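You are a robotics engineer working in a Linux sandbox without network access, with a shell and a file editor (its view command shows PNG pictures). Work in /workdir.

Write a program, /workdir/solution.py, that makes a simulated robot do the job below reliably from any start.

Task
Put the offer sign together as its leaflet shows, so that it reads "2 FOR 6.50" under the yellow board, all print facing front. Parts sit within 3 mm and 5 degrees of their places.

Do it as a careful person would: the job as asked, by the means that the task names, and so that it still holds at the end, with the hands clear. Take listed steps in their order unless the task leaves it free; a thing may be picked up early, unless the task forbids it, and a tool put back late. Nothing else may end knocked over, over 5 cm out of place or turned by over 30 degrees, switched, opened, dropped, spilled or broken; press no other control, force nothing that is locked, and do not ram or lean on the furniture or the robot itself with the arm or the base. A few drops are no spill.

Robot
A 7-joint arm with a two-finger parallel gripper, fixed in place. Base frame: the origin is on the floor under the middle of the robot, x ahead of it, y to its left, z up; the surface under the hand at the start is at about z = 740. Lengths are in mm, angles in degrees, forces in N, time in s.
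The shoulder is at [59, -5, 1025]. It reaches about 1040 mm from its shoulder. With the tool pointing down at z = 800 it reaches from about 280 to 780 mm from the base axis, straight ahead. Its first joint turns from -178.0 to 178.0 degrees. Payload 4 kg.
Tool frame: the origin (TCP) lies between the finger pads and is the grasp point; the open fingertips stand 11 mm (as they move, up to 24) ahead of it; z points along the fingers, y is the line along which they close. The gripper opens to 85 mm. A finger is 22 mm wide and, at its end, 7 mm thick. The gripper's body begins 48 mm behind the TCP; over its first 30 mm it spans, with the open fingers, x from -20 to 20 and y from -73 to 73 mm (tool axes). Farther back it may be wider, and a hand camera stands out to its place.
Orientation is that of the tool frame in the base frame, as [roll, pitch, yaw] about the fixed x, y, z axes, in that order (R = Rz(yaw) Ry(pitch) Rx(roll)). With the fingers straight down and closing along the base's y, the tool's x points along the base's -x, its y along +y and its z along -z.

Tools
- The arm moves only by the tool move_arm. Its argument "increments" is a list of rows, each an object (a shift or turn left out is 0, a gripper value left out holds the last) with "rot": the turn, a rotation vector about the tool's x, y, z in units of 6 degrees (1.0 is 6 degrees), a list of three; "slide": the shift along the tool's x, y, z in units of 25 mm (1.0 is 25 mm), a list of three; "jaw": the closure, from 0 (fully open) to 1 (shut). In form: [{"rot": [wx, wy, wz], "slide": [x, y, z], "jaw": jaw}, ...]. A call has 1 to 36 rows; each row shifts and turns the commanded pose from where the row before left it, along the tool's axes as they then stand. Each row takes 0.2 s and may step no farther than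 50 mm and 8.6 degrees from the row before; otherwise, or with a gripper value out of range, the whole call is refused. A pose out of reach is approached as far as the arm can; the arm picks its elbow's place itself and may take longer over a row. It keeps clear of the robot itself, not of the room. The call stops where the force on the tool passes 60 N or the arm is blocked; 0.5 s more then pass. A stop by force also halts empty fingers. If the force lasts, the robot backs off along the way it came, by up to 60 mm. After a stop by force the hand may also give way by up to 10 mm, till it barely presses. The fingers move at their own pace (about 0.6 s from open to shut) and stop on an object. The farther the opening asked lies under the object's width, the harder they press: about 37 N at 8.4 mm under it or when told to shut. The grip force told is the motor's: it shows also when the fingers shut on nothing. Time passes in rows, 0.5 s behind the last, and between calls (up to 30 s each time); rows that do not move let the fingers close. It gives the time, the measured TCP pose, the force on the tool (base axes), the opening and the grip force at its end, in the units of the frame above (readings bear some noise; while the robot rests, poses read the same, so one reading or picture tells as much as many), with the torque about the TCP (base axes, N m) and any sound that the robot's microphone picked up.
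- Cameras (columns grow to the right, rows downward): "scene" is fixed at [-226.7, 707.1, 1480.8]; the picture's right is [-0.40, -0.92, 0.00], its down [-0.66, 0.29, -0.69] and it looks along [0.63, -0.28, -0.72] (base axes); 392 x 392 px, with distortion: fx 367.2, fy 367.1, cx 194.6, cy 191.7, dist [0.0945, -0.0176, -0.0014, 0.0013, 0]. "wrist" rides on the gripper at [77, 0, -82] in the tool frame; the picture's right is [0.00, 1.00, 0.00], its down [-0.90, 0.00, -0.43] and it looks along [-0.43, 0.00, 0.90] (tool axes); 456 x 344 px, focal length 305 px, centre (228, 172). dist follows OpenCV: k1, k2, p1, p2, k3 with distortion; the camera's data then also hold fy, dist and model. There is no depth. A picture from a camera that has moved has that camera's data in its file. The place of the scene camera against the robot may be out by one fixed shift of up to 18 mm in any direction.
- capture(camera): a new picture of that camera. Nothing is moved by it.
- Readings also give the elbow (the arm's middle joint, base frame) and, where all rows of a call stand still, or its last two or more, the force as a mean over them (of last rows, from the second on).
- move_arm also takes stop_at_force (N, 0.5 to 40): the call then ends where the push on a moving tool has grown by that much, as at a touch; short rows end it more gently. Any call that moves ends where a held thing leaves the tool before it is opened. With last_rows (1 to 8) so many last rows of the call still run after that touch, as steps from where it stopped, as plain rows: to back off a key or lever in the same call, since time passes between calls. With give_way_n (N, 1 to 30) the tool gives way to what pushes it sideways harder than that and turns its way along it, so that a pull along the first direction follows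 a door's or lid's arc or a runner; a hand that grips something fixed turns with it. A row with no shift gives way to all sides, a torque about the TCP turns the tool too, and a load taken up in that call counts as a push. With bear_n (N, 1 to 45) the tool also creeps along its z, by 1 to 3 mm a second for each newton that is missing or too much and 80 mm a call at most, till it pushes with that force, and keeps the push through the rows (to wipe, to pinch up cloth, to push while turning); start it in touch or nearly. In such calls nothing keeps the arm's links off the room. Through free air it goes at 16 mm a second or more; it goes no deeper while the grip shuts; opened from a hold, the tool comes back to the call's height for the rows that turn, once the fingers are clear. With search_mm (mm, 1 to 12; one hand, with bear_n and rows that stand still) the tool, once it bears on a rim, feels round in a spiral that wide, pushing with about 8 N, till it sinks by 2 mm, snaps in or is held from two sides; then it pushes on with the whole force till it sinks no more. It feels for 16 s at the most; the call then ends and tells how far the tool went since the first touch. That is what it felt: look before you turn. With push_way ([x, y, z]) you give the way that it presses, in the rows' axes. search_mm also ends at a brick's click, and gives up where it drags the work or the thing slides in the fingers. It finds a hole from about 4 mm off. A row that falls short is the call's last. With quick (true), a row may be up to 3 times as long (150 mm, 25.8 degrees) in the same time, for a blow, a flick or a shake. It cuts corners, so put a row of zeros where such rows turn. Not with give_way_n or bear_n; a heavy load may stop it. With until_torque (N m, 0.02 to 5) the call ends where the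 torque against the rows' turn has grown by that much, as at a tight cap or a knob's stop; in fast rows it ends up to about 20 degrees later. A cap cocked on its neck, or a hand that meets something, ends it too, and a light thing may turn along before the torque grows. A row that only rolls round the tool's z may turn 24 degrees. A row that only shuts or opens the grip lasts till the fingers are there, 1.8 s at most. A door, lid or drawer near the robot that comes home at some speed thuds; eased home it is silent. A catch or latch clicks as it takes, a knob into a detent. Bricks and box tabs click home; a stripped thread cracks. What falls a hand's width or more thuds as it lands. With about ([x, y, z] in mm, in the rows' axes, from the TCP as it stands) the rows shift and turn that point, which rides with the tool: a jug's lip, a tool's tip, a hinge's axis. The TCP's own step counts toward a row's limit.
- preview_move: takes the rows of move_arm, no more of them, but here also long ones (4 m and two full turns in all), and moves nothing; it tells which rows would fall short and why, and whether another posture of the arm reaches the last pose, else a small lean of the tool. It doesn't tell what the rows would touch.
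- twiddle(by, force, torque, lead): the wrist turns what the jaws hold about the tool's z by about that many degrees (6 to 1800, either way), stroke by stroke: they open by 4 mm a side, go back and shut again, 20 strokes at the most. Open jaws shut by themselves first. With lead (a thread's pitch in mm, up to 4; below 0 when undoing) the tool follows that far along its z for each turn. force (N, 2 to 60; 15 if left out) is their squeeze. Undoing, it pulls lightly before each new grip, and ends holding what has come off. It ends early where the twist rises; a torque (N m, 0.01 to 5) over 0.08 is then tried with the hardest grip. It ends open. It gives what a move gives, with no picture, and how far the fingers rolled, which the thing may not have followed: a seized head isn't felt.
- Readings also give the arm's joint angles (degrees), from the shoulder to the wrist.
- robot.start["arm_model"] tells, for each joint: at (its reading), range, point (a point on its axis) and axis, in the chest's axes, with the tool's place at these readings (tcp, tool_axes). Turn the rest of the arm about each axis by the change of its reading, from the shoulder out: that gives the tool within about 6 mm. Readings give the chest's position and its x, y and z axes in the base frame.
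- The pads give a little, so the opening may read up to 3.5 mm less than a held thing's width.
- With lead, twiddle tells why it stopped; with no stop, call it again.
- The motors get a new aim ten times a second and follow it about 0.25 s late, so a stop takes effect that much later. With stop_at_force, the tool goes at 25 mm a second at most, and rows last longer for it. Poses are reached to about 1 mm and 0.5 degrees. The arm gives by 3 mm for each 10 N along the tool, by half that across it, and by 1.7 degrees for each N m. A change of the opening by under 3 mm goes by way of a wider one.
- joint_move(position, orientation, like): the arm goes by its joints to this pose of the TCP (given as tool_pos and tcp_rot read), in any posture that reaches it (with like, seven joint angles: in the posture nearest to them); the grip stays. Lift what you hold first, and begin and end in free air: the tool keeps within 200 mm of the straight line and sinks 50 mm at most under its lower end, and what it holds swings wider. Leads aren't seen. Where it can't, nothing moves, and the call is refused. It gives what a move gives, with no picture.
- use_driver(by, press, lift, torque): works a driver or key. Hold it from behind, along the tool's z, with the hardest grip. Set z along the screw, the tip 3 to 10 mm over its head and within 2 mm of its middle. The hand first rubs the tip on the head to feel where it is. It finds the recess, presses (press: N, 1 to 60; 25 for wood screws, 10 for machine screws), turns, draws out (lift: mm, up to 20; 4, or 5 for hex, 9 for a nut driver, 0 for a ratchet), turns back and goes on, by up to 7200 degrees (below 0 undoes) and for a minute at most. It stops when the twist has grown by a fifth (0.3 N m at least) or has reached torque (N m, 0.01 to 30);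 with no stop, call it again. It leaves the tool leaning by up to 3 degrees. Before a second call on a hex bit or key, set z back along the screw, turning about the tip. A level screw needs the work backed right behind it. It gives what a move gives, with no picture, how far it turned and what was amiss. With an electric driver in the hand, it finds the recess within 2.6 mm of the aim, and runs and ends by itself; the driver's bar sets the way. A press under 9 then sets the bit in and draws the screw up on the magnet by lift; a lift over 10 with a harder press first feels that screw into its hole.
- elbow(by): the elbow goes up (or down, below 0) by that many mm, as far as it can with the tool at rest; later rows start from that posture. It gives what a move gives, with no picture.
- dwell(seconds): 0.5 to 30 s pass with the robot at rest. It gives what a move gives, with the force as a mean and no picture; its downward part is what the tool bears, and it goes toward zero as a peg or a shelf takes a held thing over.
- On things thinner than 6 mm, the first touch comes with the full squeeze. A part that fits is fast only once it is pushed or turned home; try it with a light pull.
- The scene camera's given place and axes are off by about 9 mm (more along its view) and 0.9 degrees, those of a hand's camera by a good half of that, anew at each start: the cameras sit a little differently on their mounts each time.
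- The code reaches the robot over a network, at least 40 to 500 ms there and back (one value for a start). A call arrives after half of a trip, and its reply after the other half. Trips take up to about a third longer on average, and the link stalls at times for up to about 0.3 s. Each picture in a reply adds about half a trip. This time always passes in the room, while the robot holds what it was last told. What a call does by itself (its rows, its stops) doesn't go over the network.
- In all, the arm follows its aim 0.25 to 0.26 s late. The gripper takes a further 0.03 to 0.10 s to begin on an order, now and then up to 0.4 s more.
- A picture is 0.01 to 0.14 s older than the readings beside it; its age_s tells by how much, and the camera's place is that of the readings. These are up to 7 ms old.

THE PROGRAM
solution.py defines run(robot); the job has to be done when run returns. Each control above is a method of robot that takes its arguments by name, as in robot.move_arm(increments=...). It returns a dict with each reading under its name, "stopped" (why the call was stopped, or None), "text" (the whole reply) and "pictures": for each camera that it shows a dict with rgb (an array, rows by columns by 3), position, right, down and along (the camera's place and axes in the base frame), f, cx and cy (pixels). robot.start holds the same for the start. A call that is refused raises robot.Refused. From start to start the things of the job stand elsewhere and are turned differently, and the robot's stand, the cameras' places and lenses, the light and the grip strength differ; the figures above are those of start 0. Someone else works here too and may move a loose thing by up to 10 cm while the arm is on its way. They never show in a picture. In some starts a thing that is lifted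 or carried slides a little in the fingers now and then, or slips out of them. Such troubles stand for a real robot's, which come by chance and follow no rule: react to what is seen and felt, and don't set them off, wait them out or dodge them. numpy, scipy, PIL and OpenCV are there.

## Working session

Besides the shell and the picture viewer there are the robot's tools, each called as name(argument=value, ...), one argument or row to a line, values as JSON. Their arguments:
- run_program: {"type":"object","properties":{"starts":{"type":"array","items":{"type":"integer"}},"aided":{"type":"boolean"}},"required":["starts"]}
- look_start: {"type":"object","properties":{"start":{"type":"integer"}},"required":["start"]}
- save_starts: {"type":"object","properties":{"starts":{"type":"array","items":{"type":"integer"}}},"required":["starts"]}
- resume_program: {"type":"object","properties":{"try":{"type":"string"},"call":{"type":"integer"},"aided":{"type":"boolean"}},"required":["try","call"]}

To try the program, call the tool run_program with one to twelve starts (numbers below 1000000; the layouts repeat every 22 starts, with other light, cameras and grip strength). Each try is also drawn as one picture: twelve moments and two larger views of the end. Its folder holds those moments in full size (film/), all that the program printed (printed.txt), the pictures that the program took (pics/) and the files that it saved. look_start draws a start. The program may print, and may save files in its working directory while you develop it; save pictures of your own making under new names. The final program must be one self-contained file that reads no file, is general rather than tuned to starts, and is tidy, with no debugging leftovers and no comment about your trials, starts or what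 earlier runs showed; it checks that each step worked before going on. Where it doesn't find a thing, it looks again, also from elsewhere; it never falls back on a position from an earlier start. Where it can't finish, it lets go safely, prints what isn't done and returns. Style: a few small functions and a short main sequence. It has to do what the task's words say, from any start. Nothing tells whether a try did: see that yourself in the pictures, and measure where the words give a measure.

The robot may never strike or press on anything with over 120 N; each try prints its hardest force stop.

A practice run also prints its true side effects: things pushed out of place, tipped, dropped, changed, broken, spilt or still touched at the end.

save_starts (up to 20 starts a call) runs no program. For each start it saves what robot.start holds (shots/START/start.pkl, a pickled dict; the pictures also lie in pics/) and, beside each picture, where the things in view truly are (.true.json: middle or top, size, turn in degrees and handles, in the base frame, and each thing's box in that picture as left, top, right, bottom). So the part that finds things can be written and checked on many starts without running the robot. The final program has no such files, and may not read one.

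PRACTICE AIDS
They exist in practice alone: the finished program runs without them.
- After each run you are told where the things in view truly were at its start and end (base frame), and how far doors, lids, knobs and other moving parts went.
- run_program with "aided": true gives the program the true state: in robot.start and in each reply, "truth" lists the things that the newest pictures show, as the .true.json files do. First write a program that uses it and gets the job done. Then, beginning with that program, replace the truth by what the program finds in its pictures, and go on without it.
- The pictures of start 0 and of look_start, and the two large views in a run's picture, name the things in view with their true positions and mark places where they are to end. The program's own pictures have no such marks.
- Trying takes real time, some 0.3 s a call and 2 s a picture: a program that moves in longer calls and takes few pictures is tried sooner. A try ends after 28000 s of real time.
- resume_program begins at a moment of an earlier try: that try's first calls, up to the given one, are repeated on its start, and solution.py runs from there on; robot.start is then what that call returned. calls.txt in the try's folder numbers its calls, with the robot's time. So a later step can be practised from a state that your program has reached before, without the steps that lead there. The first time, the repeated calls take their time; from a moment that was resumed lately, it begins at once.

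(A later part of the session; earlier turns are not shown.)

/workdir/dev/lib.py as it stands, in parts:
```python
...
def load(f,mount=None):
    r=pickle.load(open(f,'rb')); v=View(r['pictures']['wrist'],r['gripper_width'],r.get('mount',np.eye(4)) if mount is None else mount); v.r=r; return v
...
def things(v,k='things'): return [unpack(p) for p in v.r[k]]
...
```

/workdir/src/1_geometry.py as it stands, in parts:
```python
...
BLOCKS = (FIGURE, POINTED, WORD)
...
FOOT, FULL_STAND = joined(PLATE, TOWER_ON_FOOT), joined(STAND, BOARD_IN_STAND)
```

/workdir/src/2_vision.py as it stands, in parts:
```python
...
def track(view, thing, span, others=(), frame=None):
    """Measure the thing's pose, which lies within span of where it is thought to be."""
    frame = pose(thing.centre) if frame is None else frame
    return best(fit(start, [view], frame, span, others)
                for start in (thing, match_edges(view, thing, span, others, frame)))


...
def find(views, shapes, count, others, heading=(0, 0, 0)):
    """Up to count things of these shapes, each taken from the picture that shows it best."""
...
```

run_program(
  starts=[242,243,244,245,246,247,248,249,250,251,252,253],
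)

```text
start 242: the program ran to its end; ended at 1425 s after 441 calls; force stops 0; side effects: none; picture: runs/025_start242/film.png
truly, at the start (base frame, mm): sign foot middle [332.0, 477.0, 771.0], turned -47.0 degrees; figure two block middle [219.0, 327.0, 765.0], turned -30.0 degrees; word block middle [214.0, 633.0, 765.0], turned 27.0 degrees; figure six block middle [576.0, 226.0, 765.0], turned -29.0 degrees; figure five block middle [445.0, 593.0, 765.0], turned 152.0 degrees; figure zero block middle [317.0, 328.0, 765.0], turned -178.0 degrees; end piece middle [99.0, 563.0, 765.0], turned -49.0 degrees; grooved post middle [556.0, 491.0, 798.0], turned -136.0 degrees; grooved post middle [592.0, 454.0, 798.0], turned -136.0 degrees; offer board middle [432.0, 512.0, 785.0], turned -44.0 degrees; figure eight block middle [158.0, 430.0, 765.0], turned -50.0 degrees
truly, at the end (base frame, mm): sign foot middle [332.0, 477.0, 771.0], turned -47.0 degrees; figure two block middle [272.0, 541.0, 777.0], turned -47.0 degrees; word block middle [304.0, 507.0, 777.0], turned -47.0 degrees; figure six block middle [339.0, 470.0, 777.0], turned -47.0 degrees; figure five block middle [445.0, 593.0, 765.0], turned 152.0 degrees; figure zero block middle [317.0, 328.0, 765.0], turned -178.0 degrees; end piece middle [99.0, 563.0, 765.0], turned -49.0 degrees; grooved post middle [556.0, 491.0, 798.0], turned -136.0 degrees; grooved post middle [592.0, 454.0, 798.0], turned -136.0 degrees; offer board middle [432.0, 512.0, 785.0], turned -44.0 degrees; card holder middle [432.0, 511.0, 751.0], turned -44.0 degrees; sign leaflet middle [530.0, 745.0, 873.0], turned -48.0 degrees; figure eight block middle [158.0, 430.0, 765.0], turned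 -50.0 degrees
truly, parts that move: brown mailer left inner wall turns from 90 (shut) to 0 (open) degrees: 0 at the start, 0 to 0 on the way, 0 at the end; brown mailer left wall top turns from 90 (shut) to 0 (open) degrees: 0 at the start, 0 to 0 on the way, 0 at the end; brown mailer left back ear turns from 90 (shut) to 0 (open) degrees: 0 at the start, 0 to 0 on the way, 0 at the end; brown mailer left outer wall turns from 90 (shut) to 0 (open) degrees: -0 at the start, -0 to -0 on the way, -0 at the end
Not seen in place: 5, 0, end piece, left post, right post, board, 3, 8.. Reason: the part "5" is not to be found.

start 243: the program ran to its end; ended at 982 s after 391 calls; force stops 0; side effects: none; picture: runs/025_start243/film.png
truly, at the start (base frame, mm): sign foot middle [279.0, 497.0, 771.0], turned -30.0 degrees; figure two block middle [456.0, 389.0, 765.0], turned 61.0 degrees; word block middle [248.0, 285.0, 765.0], turned 150.0 degrees; figure six block middle [604.0, 385.0, 765.0], turned 32.0 degrees; figure five block middle [219.0, 404.0, 765.0], turned -42.0 degrees; figure zero block middle [45.0, 484.0, 765.0], turned 92.0 degrees; end piece middle [37.0, 679.0, 765.0], turned -172.0 degrees; grooved post middle [497.0, 466.0, 798.0], turned -137.0 degrees; grooved post middle [532.0, 428.0, 798.0], turned -137.0 degrees; offer board middle [374.0, 630.0, 785.0], turned -41.0 degrees; figure eight block middle [122.0, 465.0, 765.0], turned -50.0 degrees; card holder middle [374.0, 629.0, 751.0], turned -41.0 degrees; figure three block middle [447.0, 316.0, 765.0], turned -40.0 degrees
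truly, at the end (base frame, mm): sign foot middle [279.0, 497.0, 771.0], turned -30.0 degrees; figure two block middle [203.0, 542.0, 777.0], turned -30.0 degrees; word block middle [242.0, 519.0, 777.0], turned -30.0 degrees; figure six block middle [287.0, 493.0, 777.0], turned -31.0 degrees; figure five block middle [320.0, 473.0, 777.0], turned -30.0 degrees; figure zero block middle [350.0, 456.0, 777.0], turned -30.0 degrees; end piece middle [377.0, 441.0, 777.0], turned -30.0 degrees; grooved post middle [381.0, 438.0, 824.0], turned 150.0 degrees; grooved post middle [176.0, 558.0, 824.0], turned -30.0 degrees; offer board middle [278.0, 498.0, 853.0], turned -31.0 degrees; card holder middle [373.0, 629.0, 751.0], turned -41.0 degrees; figure eight block middle [122.0, 465.0, 765.0], turned -50.0 degrees; sign leaflet middle [581.0, 696.0, 873.0], turned -40.0 degrees
truly, parts that move: brown mailer left inner wall turns from 90 (shut) to 0 (open) degrees: 0 at the start, 0 to 0 on the way, 0 at the end; brown mailer left wall top turns from 90 (shut) to 0 (open) degrees: 0 at the start, 0 to 0 on the way, 0 at the end; brown mailer left back ear turns from 90 (shut) to 0 (open) degrees: 0 at the start, 0 to 0 on the way, 0 at the end; brown mailer left outer wall turns from 90 (shut) to 0 (open) degrees: -0 at the start, -0 to -0 on the way, -0 at the end

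start 244: the program ran to its end; ended at 925 s after 355 calls; force stops 0; side effects: none; picture: runs/025_start244/film.png
truly, at the start (base frame, mm): sign foot middle [249.0, 487.0, 771.0], turned 119.0 degrees; figure two block middle [386.0, 269.0, 765.0], turned 19.0 degrees; word block middle [134.0, 645.0, 765.0], turned 171.0 degrees; figure six block middle [578.0, 360.0, 765.0], turned 79.0 degrees; figure five block middle [78.0, 585.0, 765.0], turned 94.0 degrees; figure zero block middle [-15.0, 565.0, 765.0], turned 130.0 degrees; end piece middle [153.0, 720.0, 765.0], turned -10.0 degrees; grooved post middle [478.0, 454.0, 798.0], turned -150.0 degrees; grooved post middle [504.0, 409.0, 798.0], turned -150.0 degrees; offer board middle [348.0, 610.0, 785.0], turned -39.0 degrees; figure three block middle [447.0, 316.0, 765.0], turned -40.0 degrees; post holder middle [491.0, 431.0, 755.0], turned -60.0 degrees; figure eight block middle [122.0, 465.0, 765.0], turned -50.0 degrees; card holder middle [348.0, 610.0, 751.0], turned -39.0 degrees; pen carton middle [523.0, 134.0, 749.0], turned 44.0 degrees
truly, at the end (base frame, mm): sign foot middle [249.0, 487.0, 771.0], turned 119.0 degrees; figure two block middle [292.0, 411.0, 777.0], turned 119.0 degrees; word block middle [269.0, 451.0, 777.0], turned 119.0 degrees; figure six block middle [245.0, 497.0, 777.0], turned 119.0 degrees; figure five block middle [225.0, 531.0, 777.0], turned 119.0 degrees; figure zero block middle [209.0, 561.0, 777.0], turned 119.0 degrees; end piece middle [194.0, 588.0, 777.0], turned 119.0 degrees; grooved post middle [192.0, 593.0, 824.0], turned -61.0 degrees; grooved post middle [307.0, 383.0, 824.0], turned 119.0 degrees; offer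 board middle [249.0, 488.0, 853.0], turned 119.0 degrees; card holder middle [348.0, 610.0, 751.0], turned -39.0 degrees; sign leaflet middle [511.0, 680.0, 873.0], turned -46.0 degrees; figure eight block middle [122.0, 465.0, 765.0], turned -50.0 degrees
truly, parts that move: brown mailer left inner wall turns from 90 (shut) to 0 (open) degrees: 0 at the start, 0 to 0 on the way, 0 at the end; brown mailer left wall top turns from 90 (shut) to 0 (open) degrees: 0 at the start, 0 to 0 on the way, 0 at the end; brown mailer left back ear turns from 90 (shut) to 0 (open) degrees: 0 at the start, 0 to 0 on the way, 0 at the end; brown mailer left outer wall turns from 90 (shut) to 0 (open) degrees: -0 at the start, -0 to -0 on the way, -0 at the end; brown mailer left lid wing turns from 90 (shut) to 0 (open) degrees: 0 at the start, 0 to 0 on the way, 0 at the end

start 245: the program ran to its end; ended at 1224 s after 403 calls; force stops 0; side effects: none; picture: runs/025_start245/film.png
truly, at the start (base frame, mm): sign foot middle [424.0, 430.0, 771.0], turned -47.0 degrees; figure two block middle [192.0, 613.0, 765.0], turned -27.0 degrees; word block middle [275.0, 682.0, 765.0], turned -108.0 degrees; figure six block middle [463.0, 262.0, 765.0], turned -119.0 degrees; figure five block middle [276.0, 552.0, 765.0], turned -135.0 degrees; figure zero block middle [202.0, 534.0, 765.0], turned 67.0 degrees; end piece middle [393.0, 654.0, 765.0], turned -136.0 degrees; grooved post middle [649.0, 400.0, 798.0], turned -133.0 degrees; grooved post middle [687.0, 364.0, 798.0], turned -133.0 degrees; offer board middle [491.0, 530.0, 785.0], turned -66.0 degrees; figure eight block middle [264.0, 465.0, 765.0], turned -50.0 degrees; figure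 three block middle [589.0, 316.0, 765.0], turned -40.0 degrees; card holder middle [490.0, 530.0, 751.0], turned -66.0 degrees; post holder middle [668.0, 382.0, 755.0], turned -43.0 degrees; pen carton middle [665.0, 134.0, 749.0], turned 44.0 degrees
truly, at the end (base frame, mm): sign foot middle [425.0, 430.0, 771.0], turned -47.0 degrees; figure two block middle [365.0, 494.0, 777.0], turned -47.0 degrees; word block middle [396.0, 461.0, 777.0], turned -47.0 degrees; figure six block middle [431.0, 423.0, 777.0], turned -47.0 degrees; figure five block middle [458.0, 395.0, 777.0], turned -47.0 degrees; figure zero block middle [481.0, 370.0, 777.0], turned -47.0 degrees; end piece middle [503.0, 347.0, 777.0], turned -47.0 degrees; grooved post middle [343.0, 517.0, 824.0], turned -47.0 degrees; grooved post middle [506.0, 343.0, 824.0], turned 133.0 degrees; offer board middle [424.0, 431.0, 853.0], turned -47.0 degrees; card holder middle [492.0, 531.0, 751.0], turned -66.0 degrees; figure eight block middle [264.0, 465.0, 765.0], turned -50.0 degrees; figure three block middle [589.0, 316.0, 765.0], turned -40.0 degrees
truly, parts that move: brown mailer left front ear turns from 90 (shut) to 0 (open) degrees: -0 at the start, -0 to -0 on the way, -0 at the end; brown mailer front wall turns from 90 (shut) to 0 (open) degrees: 0 at the start, 0 to 0 on the way, 0 at the end; brown mailer left wall top turns from 90 (shut) to 0 (open) degrees: 0 at the start, 0 to 0 on the way, 0 at the end; brown mailer left outer wall turns from 90 (shut) to 0 (open) degrees: -0 at the start, -0 to -0 on the way, -0 at the end; brown mailer left inner wall turns from 90 (shut) to 0 (open) degrees: 0 at the start, 0 to 0 on the way, 0 at the end

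start 246: the program ran to its end; ended at 1345 s after 485 calls; force stops 0; side effects: none; picture: runs/025_start246/film.png
truly, at the start (base frame, mm): sign foot middle [310.0, 491.0, 771.0], turned -59.0 degrees; figure two block middle [252.0, 347.0, 765.0], turned -96.0 degrees; word block middle [209.0, 424.0, 765.0], turned -125.0 degrees; figure six block middle [624.0, 497.0, 765.0], turned -46.0 degrees; figure five block middle [132.0, 615.0, 765.0], turned 126.0 degrees; figure zero block middle [197.0, 806.0, 765.0], turned 159.0 degrees; end piece middle [178.0, 704.0, 765.0], turned 109.0 degrees; grooved post middle [532.0, 402.0, 798.0], turned -104.0 degrees; grooved post middle [583.0, 389.0, 798.0], turned -104.0 degrees; offer board middle [404.0, 600.0, 785.0], turned -54.0 degrees; figure three block middle [482.0, 352.0, 765.0], turned -40.0 degrees; post holder middle [558.0, 395.0, 755.0], turned -14.0 degrees; pen carton middle [559.0, 170.0, 749.0], turned 44.0 degrees; figure eight block middle [157.0, 500.0, 765.0], turned -50.0 degrees; index tab carton middle [672.0, 276.0, 749.0], turned 49.0 degrees; card holder middle [403.0, 599.0, 751.0], turned -54.0 degrees
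truly, at the end (base frame, mm): sign foot middle [310.0, 491.0, 771.0], turned -59.0 degrees; figure two block middle [263.0, 566.0, 777.0], turned -59.0 degrees; word block middle [288.0, 527.0, 777.0], turned -58.0 degrees; figure six block middle [314.0, 483.0, 777.0], turned -58.0 degrees; figure five block middle [335.0, 450.0, 777.0], turned -58.0 degrees; figure zero block middle [353.0, 421.0, 777.0], turned -59.0 degrees; end piece middle [369.0, 394.0, 777.0], turned -59.0 degrees; grooved post middle [371.0, 391.0, 824.0], turned 121.0 degrees; grooved post middle [248.0, 592.0, 824.0], turned -59.0 degrees; offer board middle [310.0, 491.0, 853.0], turned -58.0 degrees; card holder middle [405.0, 600.0, 751.0], turned -53.0 degrees; figure eight block middle [157.0, 500.0, 765.0], turned -50.0 degrees; figure three block middle [482.0, 352.0, 765.0], turned -40.0 degrees
truly, parts that move: brown mailer left front ear turns from 90 (shut) to 0 (open) degrees: -0 at the start, -0 to -0 on the way, -0 at the end; brown mailer left outer wall turns from 90 (shut) to 0 (open) degrees: -0 at the start, -0 to -0 on the way, -0 at the end; brown mailer left wall top turns from 90 (shut) to 0 (open) degrees: 0 at the start, 0 to 0 on the way, 0 at the end; brown mailer left inner wall turns from 90 (shut) to 0 (open) degrees: 0 at the start, 0 to 0 on the way, 0 at the end; brown mailer front wall turns from 90 (shut) to 0 (open) degrees: 0 at the start, 0 to 0 on the way, 0 at the end; brown mailer left back ear turns from 90 (shut) to 0 (open) degrees: 0 at the start, 0 to 0 on the way, 0 at the end

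start 247: the program did not end by itself; ended at 263 s after 96 calls; force stops 0; side effects: sign for is still touched; picture: runs/025_start247/film.png
truly, at the start (base frame, mm): sign foot middle [234.0, 532.0, 771.0], turned -29.0 degrees; figure two block middle [402.0, 420.0, 765.0], turned -77.0 degrees; word block middle [518.0, 294.0, 765.0], turned -131.0 degrees; figure six block middle [479.0, 204.0, 765.0], turned 119.0 degrees; figure five block middle [246.0, 355.0, 765.0], turned 58.0 degrees; figure zero block middle [239.0, 727.0, 765.0], turned -150.0 degrees; end piece middle [180.0, 433.0, 765.0], turned -81.0 degrees; grooved post middle [496.0, 458.0, 798.0], turned -117.0 degrees; grooved post middle [543.0, 435.0, 798.0], turned -117.0 degrees; offer board middle [375.0, 572.0, 785.0], turned -41.0 degrees; figure eight block middle [122.0, 465.0, 765.0], turned -50.0 degrees; card holder middle [375.0, 572.0, 751.0], turned -41.0 degrees; figure three block middle [447.0, 316.0, 765.0], turned -40.0 degrees; post holder middle [519.0, 447.0, 755.0], turned -27.0 degrees
truly, at the end (base frame, mm): sign foot middle [234.0, 532.0, 771.0], turned -29.0 degrees; figure two block middle [156.0, 574.0, 777.0], turned -29.0 degrees; word block middle [196.0, 552.0, 848.0], turned -29.0 degrees; figure six block middle [479.0, 204.0, 765.0], turned 119.0 degrees; figure five block middle [246.0, 355.0, 765.0], turned 58.0 degrees; figure zero block middle [239.0, 727.0, 765.0], turned -150.0 degrees; end piece middle [180.0, 433.0, 765.0], turned -81.0 degrees; grooved post middle [496.0, 458.0, 798.0], turned -117.0 degrees; grooved post middle [543.0, 435.0, 798.0], turned -117.0 degrees; offer board middle [375.0, 572.0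, 785.0], turned -41.0 degrees; figure eight block middle [122.0, 465.0, 765.0], turned -50.0 degrees; card holder middle [375.0, 572.0, 751.0], turned -41.0 degrees; sign leaflet middle [481.0, 764.0, 873.0], turned -33.0 degrees; post holder middle [519.0, 447.0, 755.0], turned -27.0 degrees; figure three block middle [447.0, 316.0, 765.0], turned -40.0 degrees
truly, parts that move: brown mailer left inner wall turns from 90 (shut) to 0 (open) degrees: 0 at the start, 0 to 0 on the way, 0 at the end; brown mailer left wall top turns from 90 (shut) to 0 (open) degrees: 0 at the start, 0 to 0 on the way, 0 at the end; brown mailer left back ear turns from 90 (shut) to 0 (open) degrees: 0 at the start, 0 to 0 on the way, 0 at the end

start 248: the program ran to its end; ended at 942 s after 364 calls; force stops 0; side effects: none; picture: runs/025_start248/film.png
truly, at the start (base frame, mm): sign foot middle [309.0, 444.0, 771.0], turned 139.0 degrees; figure two block middle [374.0, 194.0, 765.0], turned 136.0 degrees; word block middle [299.0, 262.0, 765.0], turned 174.0 degrees; figure six block middle [501.0, 399.0, 765.0], turned 117.0 degrees; figure five block middle [169.0, 568.0, 765.0], turned -79.0 degrees; figure zero block middle [239.0, 788.0, 765.0], turned 67.0 degrees; end piece middle [216.0, 696.0, 765.0], turned 70.0 degrees; grooved post middle [583.0, 375.0, 798.0], turned -167.0 degrees; grooved post middle [595.0, 325.0, 798.0], turned -167.0 degrees; offer board middle [436.0, 579.0, 785.0], turned -30.0 degrees; figure eight block middle [158.0, 430.0, 765.0], turned -50.0 degrees; card holder middle [435.0, 578.0, 751.0], turned -30.0 degrees
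truly, at the end (base frame, mm): sign foot middle [309.0, 444.0, 771.0], turned 139.0 degrees; figure two block middle [376.0, 387.0, 777.0], turned 139.0 degrees; word block middle [341.0, 417.0, 777.0], turned 139.0 degrees; figure six block middle [302.0, 450.0, 777.0], turned 140.0 degrees; figure five block middle [272.0, 476.0, 777.0], turned 140.0 degrees; figure zero block middle [246.0, 498.0, 777.0], turned 139.0 degrees; end piece middle [222.0, 518.0, 777.0], turned 139.0 degrees; grooved post middle [219.0, 522.0, 824.0], turned -41.0 degrees; grooved post middle [400.0, 367.0, 824.0], turned 139.0 degrees; offer board middle [308.0, 445.0, 853.0], turned 139.0 degrees; card holder middle [436.0, 579.0, 751.0], turned -30.0 degrees; sign leaflet middle [531.0, 736.0, 873.0], turned -41.0 degrees; figure eight block middle [158.0, 430.0, 765.0], turned -50.0 degrees
truly, parts that move: brown mailer left inner wall turns from 90 (shut) to 0 (open) degrees: 0 at the start, 0 to 0 on the way, 0 at the end; brown mailer left wall top turns from 90 (shut) to 0 (open) degrees: 0 at the start, 0 to 0 on the way, 0 at the end; brown mailer left back ear turns from 90 (shut) to 0 (open) degrees: 0 at the start, 0 to 0 on the way, 0 at the end; brown mailer left outer wall turns from 90 (shut) to 0 (open) degrees: -0 at the start, -0 to -0 on the way, -0 at the end

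start 249: the program ran to its end; ended at 890 s after 357 calls; force stops 0; side effects: none; picture: runs/025_start249/film.png
truly, at the start (base frame, mm): sign foot middle [337.0, 470.0, 771.0], turned -45.0 degrees; figure two block middle [343.0, 342.0, 765.0], turned 41.0 degrees; word block middle [79.0, 645.0, 765.0], turned 110.0 degrees; figure six block middle [634.0, 288.0, 765.0], turned 111.0 degrees; figure five block middle [222.0, 476.0, 765.0], turned 136.0 degrees; figure zero block middle [310.0, 701.0, 765.0], turned 85.0 degrees; end piece middle [117.0, 534.0, 765.0], turned -130.0 degrees; grooved post middle [554.0, 503.0, 798.0], turned -143.0 degrees; grooved post middle [585.0, 462.0, 798.0], turned -143.0 degrees; offer board middle [374.0, 553.0, 785.0], turned -44.0 degrees; figure three block middle [483.0, 281.0, 765.0], turned -40.0 degrees; pen carton middle [559.0, 99.0, 749.0], turned 44.0 degrees; post holder middle [570.0, 483.0, 755.0], turned -53.0 degrees; figure eight block middle [158.0, 430.0, 765.0], turned -50.0 degrees; index tab carton middle [672.0, 205.0, 749.0], turned 49.0 degrees; card holder middle [374.0, 552.0, 751.0], turned -44.0 degrees
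truly, at the end (base frame, mm): sign foot middle [337.0, 470.0, 771.0], turned -45.0 degrees; figure two block middle [274.0, 532.0, 777.0], turned -45.0 degrees; word block middle [307.0, 499.0, 777.0], turned -45.0 degrees; figure six block middle [344.0, 463.0, 777.0], turned -45.0 degrees; figure five block middle [372.0, 435.0, 777.0], turned -45.0 degrees; figure zero block middle [397.0, 411.0, 777.0], turned -43.0 degrees; end piece middle [419.0, 389.0, 777.0], turned -44.0 degrees; grooved post middle [423.0, 386.0, 824.0], turned 135.0 degrees; grooved post middle [253.0, 553.0, 824.0], turned -45.0 degrees; offer board middle [337.0, 470.0, 853.0], turned -44.0 degrees; card holder middle [375.0, 553.0, 751.0], turned -44.0 degrees; post holder middle [569.0, 482.0, 755.0], turned -53.0 degrees; sign leaflet middle [658.0, 635.0, 873.0], turned -49.0 degrees; figure eight block middle [158.0, 430.0, 765.0], turned -50.0 degrees
truly, parts that move: brown mailer left front ear turns from 90 (shut) to 0 (open) degrees: -0 at the start, -0 to -0 on the way, -0 at the end; brown mailer left outer wall turns from 90 (shut) to 0 (open) degrees: -0 at the start, -0 to -0 on the way, -0 at the end; brown mailer left wall top turns from 90 (shut) to 0 (open) degrees: 0 at the start, 0 to 0 on the way, 0 at the end; brown mailer left inner wall turns from 90 (shut) to 0 (open) degrees: 0 at the start, 0 to 0 on the way, 0 at the end; brown mailer front wall turns from 90 (shut) to 0 (open) degrees: 0 at the start, 0 to 0 on the way, 0 at the end; brown mailer left back ear turns from 90 (shut) to 0 (open) degrees: 0 at the start, 0 to 0 on the way, 0 at the end; brown mailer left lid wing turns from 90 (shut) to 0 (open) degrees: 0 at the start, 0 to 0 on the way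, 0 at the end

start 250: the program ran to its end; ended at 797 s after 318 calls; force stops 0; side effects: none; picture: runs/025_start250/film.png
truly, at the start (base frame, mm): sign foot middle [329.0, 315.0, 771.0], turned 140.0 degrees; figure two block middle [523.0, 87.0, 765.0], turned -165.0 degrees; word block middle [195.0, 530.0, 765.0], turned -166.0 degrees; figure six block middle [205.0, 262.0, 765.0], turned 161.0 degrees; figure five block middle [368.0, 609.0, 765.0], turned -134.0 degrees; figure zero block middle [125.0, 476.0, 765.0], turned 34.0 degrees; end piece middle [397.0, 372.0, 765.0], turned -82.0 degrees; grooved post middle [563.0, 270.0, 798.0], turned -166.0 degrees; grooved post middle [575.0, 219.0, 798.0], turned -166.0 degrees; offer board middle [407.0, 478.0, 785.0], turned -45.0 degrees; figure three block middle [482.0, 210.0, 765.0], turned -40.0 degrees; pen carton middle [559.0, 28.0, 749.0], turned 44.0 degrees; post holder middle [569.0, 244.0, 755.0], turned -76.0 degrees; index tab carton middle [672.0, 134.0, 749.0], turned 49.0 degrees; brown mailer left inner wall middle [654.0, -24.0, 741.0], turned to 0.0 degrees (shut 90.0, open 0.0)
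truly, at the end (base frame, mm): sign foot middle [329.0, 315.0, 771.0], turned 140.0 degrees; figure two block middle [396.0, 258.0, 777.0], turned 140.0 degrees; word block middle [361.0, 288.0, 777.0], turned 140.0 degrees; figure six block middle [322.0, 321.0, 777.0], turned 140.0 degrees; figure five block middle [291.0, 346.0, 777.0], turned 140.0 degrees; figure zero block middle [265.0, 369.0, 777.0], turned 140.0 degrees; end piece middle [241.0, 389.0, 777.0], turned 141.0 degrees; grooved post middle [237.0, 392.0, 824.0], turned -39.0 degrees; grooved post middle [419.0, 238.0, 824.0], turned 140.0 degrees; offer board middle [329.0, 315.0, 853.0], turned 140.0 degrees; sign leaflet middle [586.0, 633.0, 873.0], turned -49.0 degrees; card holder middle [407.0, 478.0, 751.0], turned -45.0 degrees
truly, parts that move: brown mailer left inner wall turns from 90 (shut) to 0 (open) degrees: 0 at the start, 0 to 0 on the way, 0 at the end; brown mailer left front ear turns from 90 (shut) to 0 (open) degrees: -0 at the start, -0 to -0 on the way, -0 at the end; brown mailer left outer wall turns from 90 (shut) to 0 (open) degrees: -0 at the start, -0 to -0 on the way, -0 at the end; brown mailer left wall top turns from 90 (shut) to 0 (open) degrees: 0 at the start, 0 to 0 on the way, 0 at the end; brown mailer front wall turns from 90 (shut) to 0 (open) degrees: 0 at the start, 0 to 0 on the way, 0 at the end; brown mailer left back ear turns from 90 (shut) to 0 (open) degrees: 0 at the start, 0 to 0 on the way, 0 at the end

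start 251: the program ran to its end; ended at 1319 s after 469 calls; force stops 0; side effects: none; picture: runs/025_start251/film.png
truly, at the start (base frame, mm): sign foot middle [394.0, 401.0, 771.0], turned -44.0 degrees; figure two block middle [363.0, 270.0, 765.0], turned 57.0 degrees; word block middle [489.0, 122.0, 765.0], turned 94.0 degrees; figure six block middle [667.0, 292.0, 765.0], turned -143.0 degrees; figure five block middle [108.0, 606.0, 765.0], turned 114.0 degrees; figure zero block middle [475.0, 540.0, 765.0], turned -42.0 degrees; end piece middle [259.0, 414.0, 765.0], turned -112.0 degrees; grooved post middle [607.0, 419.0, 798.0], turned -130.0 degrees; grooved post middle [647.0, 385.0, 798.0], turned -130.0 degrees; offer board middle [416.0, 511.0, 785.0], turned -41.0 degrees; figure three block middle [518.0, 245.0, 765.0], turned -40.0 degrees; pen carton middle [594.0, 64.0, 749.0], turned 44.0 degrees; index tab carton middle [707.0, 170.0, 749.0], turned 49.0 degrees; brown mailer left inner wall middle [689.0, 12.0, 741.0], turned to 0.0 degrees (shut 90.0, open 0.0); post holder middle [627.0, 402.0, 755.0], turned -40.0 degrees; brown mailer left wall top middle [713.0, -12.0, 741.0], turned to 0.0 degrees (shut 90.0, open 0.0)
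truly, at the end (base frame, mm): sign foot middle [394.0, 401.0, 771.0], turned -44.0 degrees; figure two block middle [330.0, 463.0, 777.0], turned -44.0 degrees; word block middle [364.0, 431.0, 777.0], turned -44.0 degrees; figure six block middle [401.0, 396.0, 777.0], turned -44.0 degrees; figure five block middle [429.0, 369.0, 777.0], turned -44.0 degrees; figure zero block middle [475.0, 540.0, 765.0], turned -42.0 degrees; end piece middle [259.0, 414.0, 765.0], turned -112.0 degrees; grooved post middle [607.0, 419.0, 798.0], turned -130.0 degrees; grooved post middle [647.0, 385.0, 798.0], turned -130.0 degrees; offer board middle [416.0, 511.0, 785.0], turned -41.0 degrees; card holder middle [415.0, 510.0, 751.0], turned -41.0 degrees; sign leaflet middle [662.0, 622.0, 873.0], turned -45.0 degrees; post holder middle [627.0, 402.0, 755.0], turned -40.0 degrees; figure three block middle [518.0, 245.0, 765.0], turned -40.0 degrees
truly, parts that move: brown mailer left inner wall turns from 90 (shut) to 0 (open) degrees: 0 at the start, 0 to 0 on the way, 0 at the end; brown mailer left wall top turns from 90 (shut) to 0 (open) degrees: 0 at the start, 0 to 0 on the way, 0 at the end; brown mailer left front ear turns from 90 (shut) to 0 (open) degrees: -0 at the start, -0 to -0 on the way, -0 at the end; brown mailer left outer wall turns from 90 (shut) to 0 (open) degrees: -0 at the start, -0 to -0 on the way, -0 at the end; brown mailer front wall turns from 90 (shut) to 0 (open) degrees: 0 at the start, 0 to 0 on the way, 0 at the end; brown mailer left lid wing turns from 90 (shut) to 0 (open) degrees: 0 at the start, 0 to 0 on the way, 0 at the end; brown mailer left back ear turns from 90 (shut) to 0 (open) degrees: 0 at the start, 0 to 0 on the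 way, 0 at the end
Not seen in place: 0, end piece, left post, right post, board, 3, 8.. Reason: the part "0" is not to be found.

start 252: the program ran to its end; ended at 1382 s after 454 calls; force stops 0; side effects: none; picture: runs/025_start252/film.png
truly, at the start (base frame, mm): sign foot middle [286.0, 481.0, 771.0], turned -43.0 degrees; figure two block middle [371.0, 244.0, 765.0], turned 164.0 degrees; word block middle [153.0, 662.0, 765.0], turned -130.0 degrees; figure six block middle [489.0, 232.0, 765.0], turned 79.0 degrees; figure five block middle [156.0, 396.0, 765.0], turned -39.0 degrees; figure zero block middle [281.0, 659.0, 765.0], turned -156.0 degrees; end piece middle [249.0, 777.0, 765.0], turned -176.0 degrees; grooved post middle [532.0, 515.0, 798.0], turned -153.0 degrees; grooved post middle [556.0, 469.0, 798.0], turned -153.0 degrees; offer board middle [376.0, 524.0, 785.0], turned -40.0 degrees; figure eight block middle [122.0, 465.0, 765.0], turned -50.0 degrees
truly, at the end (base frame, mm): sign foot middle [286.0, 481.0, 771.0], turned -43.0 degrees; figure two block middle [221.0, 541.0, 777.0], turned -42.0 degrees; word block middle [255.0, 510.0, 777.0], turned -42.0 degrees; figure six block middle [292.0, 475.0, 777.0], turned -42.0 degrees; figure five block middle [321.0, 449.0, 777.0], turned -42.0 degrees; figure zero block middle [347.0, 425.0, 777.0], turned -42.0 degrees; end piece middle [370.0, 404.0, 777.0], turned -42.0 degrees; grooved post middle [198.0, 561.0, 824.0], turned -43.0 degrees; grooved post middle [373.0, 401.0, 824.0], turned 137.0 degrees; offer board middle [286.0, 481.0, 853.0], turned -42.0 degrees; card holder middle [375.0, 523.0, 751.0], turned -40.0 degrees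; sign leaflet middle [558.0, 722.0, 873.0], turned -43.0 degrees; figure eight block middle [122.0, 465.0, 765.0], turned -50.0 degrees
truly, parts that move: brown mailer left inner wall turns from 90 (shut) to 0 (open) degrees: 0 at the start, 0 to 0 on the way, 0 at the end; brown mailer left wall top turns from 90 (shut) to 0 (open) degrees: 0 at the start, 0 to 0 on the way, 0 at the end; brown mailer left back ear turns from 90 (shut) to 0 (open) degrees: 0 at the start, 0 to 0 on the way, 0 at the end; brown mailer left outer wall turns from 90 (shut) to 0 (open) degrees: -0 at the start, -0 to -0 on the way, -0 at the end; brown mailer left lid wing turns from 90 (shut) to 0 (open) degrees: 0 at the start, 0 to 0 on the way, 0 at the end

start 253: the program ran to its end; ended at 995 s after 328 calls; force stops 0; side effects: none; picture: runs/025_start253/film.png
truly, at the start (base frame, mm): sign foot middle [233.0, 514.0, 771.0], turned -35.0 degrees; figure two block middle [232.0, 637.0, 765.0], turned 138.0 degrees; word block middle [137.0, 420.0, 765.0], turned -132.0 degrees; figure six block middle [254.0, 336.0, 765.0], turned -113.0 degrees; figure five block middle [162.0, 719.0, 765.0], turned -21.0 degrees; figure zero block middle [89.0, 667.0, 765.0], turned 154.0 degrees; end piece middle [37.0, 629.0, 765.0], turned 156.0 degrees; grooved post middle [464.0, 481.0, 798.0], turned -104.0 degrees; grooved post middle [514.0, 468.0, 798.0], turned -104.0 degrees; offer board middle [310.0, 665.0, 785.0], turned -45.0 degrees; figure three block middle [412.0, 352.0, 765.0], turned -40.0 degrees; pen carton middle [488.0, 170.0, 749.0], turned 44.0 degrees; post holder middle [489.0, 474.0, 755.0], turned -14.0 degrees; index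 tab carton middle [601.0, 276.0, 749.0], turned 49.0 degrees; brown mailer left inner wall middle [583.0, 118.0, 741.0], turned to 0.0 degrees (shut 90.0, open 0.0); brown mailer left wall top middle [606.0, 94.0, 741.0], turned to 0.0 degrees (shut 90.0, open 0.0)
truly, at the end (base frame, mm): sign foot middle [233.0, 514.0, 771.0], turned -35.0 degrees; figure two block middle [161.0, 566.0, 777.0], turned -35.0 degrees; word block middle [199.0, 539.0, 777.0], turned -35.0 degrees; figure six block middle [241.0, 509.0, 777.0], turned -35.0 degrees; figure five block middle [273.0, 486.0, 777.0], turned -36.0 degrees; figure zero block middle [301.0, 467.0, 777.0], turned -36.0 degrees; end piece middle [326.0, 448.0, 777.0], turned -35.0 degrees; grooved post middle [136.0, 583.0, 824.0], turned -35.0 degrees; grooved post middle [330.0, 446.0, 824.0], turned 145.0 degrees; offer board middle [232.0, 514.0, 853.0], turned -35.0 degrees; card holder middle [311.0, 665.0, 751.0], turned -46.0 degrees; figure eight block middle [87.0, 500.0, 765.0], turned -50.0 degrees; sign leaflet middle [388.0, 825.0, 873.0], turned -49.0 degrees
truly, parts that move: brown mailer left inner wall turns from 90 (shut) to 0 (open) degrees: 0 at the start, 0 to 0 on the way, 0 at the end; brown mailer left wall top turns from 90 (shut) to 0 (open) degrees: 0 at the start, 0 to 0 on the way, 0 at the end; brown mailer left outer wall turns from 90 (shut) to 0 (open) degrees: -0 at the start, -0 to -0 on the way, -0 at the end; brown mailer left back ear turns from 90 (shut) to 0 (open) degrees: 0 at the start, 0 to 0 on the way, 0 at the end; brown mailer left front ear turns from 90 (shut) to 0 (open) degrees: -0 at the start, -0 to -0 on the way, -0 at the end; brown mailer back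 wall turns from 90 (shut) to 0 (open) degrees: -0 at the start, -0 to -0 on the way, -0 at the end; brown mailer left lid wing turns from 90 (shut) to 0 (open) degrees: 0 at the start, 0 to 0 on the way, 0 at the end
```

```bash
cd /workdir; cp -r src bak/src_025; cat runs/025_start247/printed.txt; tail -12 runs/025_start247/log.txt | cut -c1-200; tail -5 runs/025_start247/calls.txt | cut -c1-300; ls -la --time-style=full-iso runs/025_start247 | tail -4; for s in 242 251; do echo == $s; grep "SURVEY\|TROUBLE\|PATCHES\|FALLEN\|STEP" runs/025_start$s/log.txt | cut -c1-520 | head -24; done
```

```text
STEP FOR call 85
  elbow [  95.   48.   22.   65.  -10.   72. -105.] 
  [pic 33 call 88 t=242] q [ 23.  45. -23.  80.  14.  58.  71.]
    explain block58 0.84 [516.4 291.4 740. ] [  -0.    -0.  -131.5]
    read_block FOR 0.84 [516.4 291.4 740. ] [  -0.    -0.  -131.5]
  PLAN FOR [516.4 291.4 740. ] [  -0.    -0.  -131.5] w22 c1.3 -> insert joint 0
  [pic 34 call 91 t=248] q [31. 43. -3. 83.  2. 54. 14.]
    track FOR 0.77 [-0.1 -0.5  0. ] [0.  0.  0.2]
  move True {'stop_at_force': 4} err [ 1.   0.2 -0. ] [-0.   0.1  0.1] F [0.5, -0.2, 0.5] Tq [0.01, -0.04, -0.01] w 37.1  call 92
  move True {'stop_at_force': 15} err [-0.4 -1.   0.9] [-0.   0.1  0. ] F [0.4, -0.2, -0.5] Tq [0.0, 0.04, 0.02] w 22.1  call 94
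  PICKED FOR grasp [-0.  -0.  43.8] [  0. 180.   0.] skew [-0.  0.  0.] [ 0. -0.  0.] w 22.1 36.9
  [pic 35 call 96 t=262] q [ 61.  47. -28.  74.  22.  64.  60.]
92 252.0 s move_arm
93 253.7 s move_arm
94 256.5 s move_arm
95 262.4 s move_arm
96 262.5 s capture
-rw-r--r--  1 agent agent  482860 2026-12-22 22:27:35.824157266 +0000 v032.pkl
-rw-r--r--  1 agent agent  483618 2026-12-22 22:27:41.930231503 +0000 v033.pkl
-rw-r--r--  1 agent agent  483617 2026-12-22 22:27:47.576227341 +0000 v034.pkl
-rw-r--r--  1 agent agent  483618 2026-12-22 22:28:01.454125017 +0000 v035.pkl
== 242
SURVEY foot [327. 475.] -48 0.82; stand [427. 513.] 136 0.65; leaflet [525. 758.] -44 0.00; rack [567. 472.] -47 0.65; post [549. 491.] -137 0.00; post [585. 453.] -137 0.00; block44 [572. 226.] -29 0.80; block34 [213. 326.] -29 0.79; block44 [150. 427.] -49 0.79; block34 [478. 281.] -40 0.78; block34 [310. 332.] -179 0.77; block34 [439. 591.] 152 0.77; block58 [208. 631.] 27 0.70; end piece [ 93. 563.] -49 0.66
SURVEY foot [332. 476.] -47 0.82; stand [431. 511.] 137 0.65; leaflet [525. 753.] -46 0.00; rack [573. 472.] -47 0.66; post [555. 491.] -137 0.00; post [591. 453.] -137 0.00; block44 [156. 429.] -50 0.80; block44 [576. 226.] -30 0.80; block34 [445. 592.] 152 0.79; block34 [218. 327.] -30 0.76; block34 [481. 279.] -40 0.75; block34 [316. 329.] -178 0.75; block58 [213. 633.] 27 0.72; end piece [ 98. 563.] -47 0.67
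STEP 2 call 62
STEP FOR call 114
TROUBLE the arm stopped on its way (stopped in row 11: the held thing left the tool; the commanded pose is now the measured one) call 126
SURVEY foot [332. 476.] -47 0.80; stand [431. 510.] 137 0.65; leaflet [533. 743.] -46 0.00; rack [573. 472.] -46 0.67; post [555. 491.] -136 0.00; post [591. 453.] -136 0.00; block44 [576. 225.] -29 0.80; block44 [156. 428.] -50 0.78; block34 [444. 592.] 152 0.78; block34 [316. 328.] -178 0.76; block34 [482. 280.] -40 0.75; block58 [237. 619.] 25 0.71; end piece [ 98. 563.] -46 0.67
STEP FOR call 148
  PATCHES near [256. 576. 856.] [[241.0, 621.0, 783.0]]
  FALLEN block58 0.67 pics [54, 55, 56, 57] [236.99 619.35 766.1 ] up [-0.   -0.01 -1.  ]
STEP 6. call 196
STEP 5 call 224
  PATCHES near [365. 441. 777.] [[240.0, 621.0, 783.0], [575.0, 226.0, 767.0]]
  FALLEN block34 0.13 pics [76, 77, 78, 79] [232.58 607.2  766.58] up [-0.02 -0.09 -1.  ]
  FALLEN block34 0.07 pics [80, 81, 82, 83] [546.79 246.22 780.52] up [-0.94  0.1  -0.34]
TROUBLE the part "5" is not to be found call 262
SURVEY foot [332. 476.] -47 0.79; stand [431. 511.] 136 0.64; leaflet [526. 754.] -46 0.00; rack [573. 472.] -47 0.66; post [555. 491.] -137 0.00; post [591. 453.] -137 0.00; block44 [156. 429.] -50 0.79; block34 [444. 592.] 152 0.79; block34 [316. 328.] -178 0.76; block34 [482. 280.] -40 0.74; end piece [ 97. 563.] -47 0.67
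STEP 5 call 283
  PATCHES near [365. 441. 777.] []
TROUBLE the part "5" is not to be found call 297
SURVEY foot [332. 476.] -47 0.78; stand [432. 511.] 136 0.64; leaflet [532. 744.] -46 0.00; rack [573. 472.] -47 0.67; post [555. 491.] -137 0.00; post [591. 453.] -137 0.00; block34 [445. 592.] 152 0.78; block44 [156. 429.] -50 0.78; block34 [316. 328.] -178 0.78; block34 [482. 280.] -40 0.75; end piece [ 98. 563.] -49 0.69
STEP 5 call 319
  PATCHES near [365. 441. 777.] []
TROUBLE the part "5" is not to be found call 333
SURVEY foot [332. 477.] -47 0.76; stand [431. 511.] 136 0.63; leaflet [532. 745.] -46 0.00; rack [572. 473.] 133 0.66; post [590. 454.] 43 0.00; post [555. 492.] 43 0.00; block44 [156. 429.] -50 0.79; block34 [316. 329.] -178 0.78; block34 [443. 593.] 151 0.76; block34 [481. 280.] -40 0.75; end piece [ 98. 563.] -50 0.68
== 251
SURVEY foot [392. 404.] -44 0.77; stand [415. 515.] 138 0.71; leaflet [661. 622.] -46 0.00; rack [628. 405.] 140 0.68; post [648. 388.] 50 0.00; post [608. 422.] 50 0.00; block34 [361. 276.] 58 0.80; block58 [487. 127.] 94 0.79; block44 [197. 398.] -49 0.77; block34 [521. 247.] -41 0.76; block44 [667. 296.] -144 0.73; block34 [106. 609.] 114 0.70; block34 [477. 544.] -43 0.69; end piece [262. 417.] -113 0.69
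SURVEY foot [395. 401.] -44 0.79; stand [417. 511.] 139 0.69; leaflet [666. 617.] -46 0.00; rack [627. 402.] -40 0.73; post [607. 418.] -130 0.00; post [647. 385.] -130 0.00; block58 [489. 122.] 94 0.82; block44 [193. 394.] -50 0.79; block34 [363. 270.] 57 0.78; block34 [517. 246.] -40 0.77; block44 [667. 291.] -143 0.74; block34 [109. 606.] 116 0.71; block34 [475. 540.] -41 0.67; end piece [257. 409.] 68 0.65
STEP 2 call 64
STEP FOR call 112
STEP 6. call 151
STEP 5 call 192
STEP 0 call 237
  PATCHES near [454. 345. 777.] [[364.0, 275.0, 783.0], [489.0, 130.0, 783.0], [664.0, 290.0, 783.0]]
  FALLEN block34 0.02 pics [64, 65, 66, 67] [330.94 250.23 751.57] up [0.69 0.66 0.31]
  FALLEN block34 0.07 pics [68, 69, 70, 71] [478.59 161.92 805.49] up [ 0.53 -0.37  0.76]
  FALLEN block34 0.07 pics [72, 73, 74, 75] [647.3  323.35 804.73] up [-0.86  0.23  0.45]
TROUBLE the part "0" is not to be found call 279
SURVEY foot [395. 402.] -44 0.79; stand [416. 511.] 139 0.69; leaflet [665. 619.] -45 0.00; rack [627. 402.] -40 0.72; post [607. 418.] -130 0.00; post [647. 385.] -130 0.00; block44 [193. 394.] -50 0.79; block34 [517. 246.] -40 0.78; block34 [475. 541.] -43 0.75; end piece [257. 410.] 67 0.66
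STEP 0 call 300
  PATCHES near [455. 344. 777.] []
TROUBLE the part "0" is not to be found call 317
SURVEY foot [395. 402.] -44 0.79; stand [416. 511.] 140 0.68; leaflet [660. 626.] -46 0.00; rack [627. 402.] -40 0.70; post [607. 418.] -130 0.00; post [647. 385.] -130 0.00; block44 [193. 394.] -50 0.79; block34 [518. 245.] -40 0.77; block34 [474. 540.] -43 0.76; end piece [257. 410.] 67 0.66
STEP 0 call 339
  PATCHES near [455. 344. 777.] []
TROUBLE the part "0" is not to be found call 355
SURVEY foot [395. 401.] -44 0.78; stand [417. 511.] 139 0.68; leaflet [655. 623.] -46 0.00; rack [627. 402.] -40 0.71; post [607. 419.] -130 0.00; post [647. 385.] -130 0.00; block44 [193. 393.] -50 0.80; block34 [518. 246.] -40 0.76; block34 [474. 540.] -42 0.75; end piece [258. 409.] 68 0.66
STEP 0 call 377
  PATCHES near [455. 344. 777.] []
TROUBLE the part "0" is not to be found call 393
```

View /workdir/runs/025_start251/film.png

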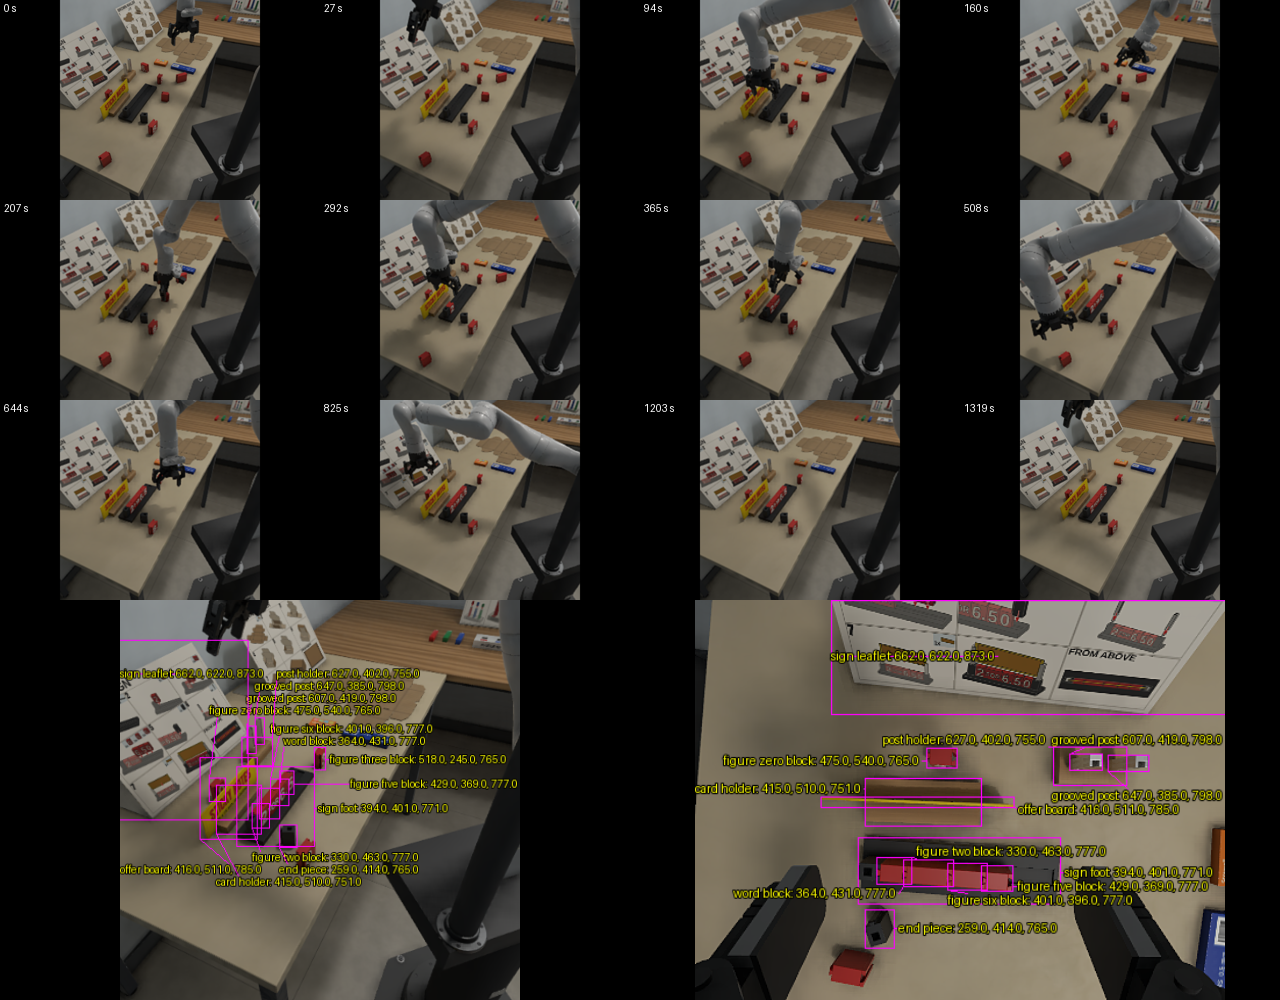

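```bash
cd /workdir && cat > /tmp/m.py <<'EOF'
exec(open('/workdir/dev/lib.py').read())
import resource,tracemalloc
v=load('/workdir/runs/025_start247/v035.pkl'); p=things(v,'held')[0]
print(resource.getrusage(0).ru_maxrss/1e3)
t=time.time(); r=track(v,p,(10, 0.3, 16, 0.2, 6, 0.2), frame=v.tool); print(r.score,time.time()-t,resource.getrusage(0).ru_maxrss/1e3)
views=[load(f'/workdir/runs/025_start247/v{n:03d}.pkl') for n in range(16,25)]
t=time.time(); f=find(views,[FOOT],1,[]); print(time.time()-t,resource.getrusage(0).ru_maxrss/1e3)
t=time.time(); f=find(views,BLOCKS,7,f); print(time.time()-t,resource.getrusage(0).ru_maxrss/1e3)
EOF
python3 /tmp/m.py; free -m; cat /sys/fs/cgroup/memory.max /sys/fs/cgroup/memory.events /sys/fs/cgroup/memory.peak 2>/dev/null; df -h /workdir /tmp | cat; dmesg 2>/dev/null | tail -5; grep -h END runs/025_*/log.txt; grep -A14 "STEP 0 call 237" runs/025_start251/log.txt | cut -c1-150;  grep -A14 "STEP 5 call 283" runs/025_start242/log.txt | cut -c1-150
```

```text
89.316
0.614860433875611 1.3048510551452637 926.392
6.271965503692627 926.392
9.272729396820068 926.392
               total        used        free      shared  buff/cache   available
Mem:            3984         366        3037          13         815        3618
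Swap:              0           0           0
Filesystem      Size  Used Avail Use% Mounted on
/dev/vda        252G  5.6G   76G   7% /
/dev/vda        252G  5.6G   76G   7% /
END cpu 335 pics 163 calls 441
END cpu 111 pics 88 calls 391
END cpu 112 pics 81 calls 355
END cpu 182 pics 102 calls 403
END cpu 233 pics 125 calls 485
END cpu 117 pics 83 calls 364
END cpu 104 pics 82 calls 357
END cpu 94 pics 75 calls 318
END cpu 274 pics 150 calls 469
END cpu 194 pics 109 calls 454
END cpu 119 pics 80 calls 328
STEP 0 call 237
  [pic 60 call 240 t=585] q [ 36.  54. -45.  67.  48.  65. 125.]
    explain block34 0.56 [477.1 538.5 740. ] [  0.    0.  -41.8]
  elbow [ 49.  48. -16.  68.  22.  56. 139.] 
  [pic 61 call 243 t=595] q [ 54.  68.  20.  26. -16.  84. -38.]
    explain block34 0.74 [476.6 538.4 740. ] [  0.    0.  -41.8]
    read_block block34 0.74 [476.6 538.4 740. ] [ -0.    0.  -41.8]
  [pic 62 call 245 t=602] q [ 48.  48. -16.  68.  22.  56. 139.]
    explain block34 0.57 [477.5 538.9 740. ] [  0.    0.  -41.9]
  [pic 63 call 247 t=610] q [ 55.  68.  22.  26. -17.  84. -38.]
    explain block34 0.74 [476.7 538.5 740. ] [  0.    0.  -41.8]
    read_block block34 0.74 [476.7 538.5 740. ] [ -0.    0.  -41.8]
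  PATCHES near [454. 345. 777.] [[364.0, 275.0, 783.0], [489.0, 130.0, 783.0], [664.0, 290.0, 783.0]]
  [pic 64 call 249 t=614] q [  75.   30.   52.  113.  -25.   53. -102.]
  elbow [  45.   23.    9.  112.   -1.   48. -128.] 
STEP 5 call 283
  [pic 93 call 285 t=900] q [ 44.  27. -10. 113.  46.  38. 161.]
    explain block34 0.66 [484.2 279.3 740. ] [  0.    0.  -39.8]
    read_block 3 0.66 [484.2 279.3 740. ] [  0.    0.  -39.8]
  [pic 94 call 287 t=907] q [ 65.  32.  17. 102. -16.  44.  33.]
    explain block34 0.79 [314.5 326.9 740. ] [  -0.    -0.  -178.1]
    read_block 0 0.79 [314.5 326.9 740. ] [  -0.    -0.  -178.1]
  [pic 95 call 289 t=913] q [ 57.  67.  24.  28. -29.  79. -16.]
    explain block34 0.60 [441.2 593.5 740. ] [  0.   0. 152.]
  [pic 96 call 291 t=920] q [ 63.  52.   2.  57.   8.  62. 137.]
    explain block34 0.79 [442.3 594.5 740. ] [  0.    0.  151.2]
    read_block block34 0.79 [442.3 594.5 740. ] [ -0.   -0.  151.2]
  [pic 97 call 293 t=928] q [ 56.  68.  25.  26. -30.  80. -17.]
    explain block34 0.59 [440.9 593.4 740. ] [  0.    0.  151.9]
  [pic 98 call 295 t=935] q [ 64.  52.   3.  57.   7.  62. 136.]
```

```bash
cd /workdir && cat dev/show.py; python3 dev/show.py 2 2 025_start251:60,61 025_start242:95,96
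```

```text
# usage: show.py scale cols run:pic[,pic..] ...   (scale>2 crops about last fit; pic with 'r' = raw)
exec(open('/workdir/dev/lib.py').read())
sc=float(sys.argv[1]); L=[]
for a in sys.argv[3:]:
    R,ks=a.split(':'); R=sorted(glob.glob('/workdir/runs/*'+(R if '_' in R else 'start'+R)))[-1]
    F=pickle.load(open(R+'/fits.pkl','rb'))
    for k in ks.split(','):
        n=int(k.strip('rt')); v=load(R+'/v%03d.pkl'%n); T=[unpack(p) for m,tag,p in F if m==n and not tag.startswith('read')]
        if 't' in k: T=things(v)+things(v,'held')
        im=draw(v,[] if 'r' in k else T,sc,text=sc<=2)
        if sc>2: im=crop(im,v.project(min(T,key=lambda t:t.shape.size.max()).centre),sc,440,440)
        cv2.putText(im,R.split('start')[-1]+':%d'%n,(3,14),0,.5,(255,255,0)); L.append(im)
sheet(L,int(sys.argv[2]))
```

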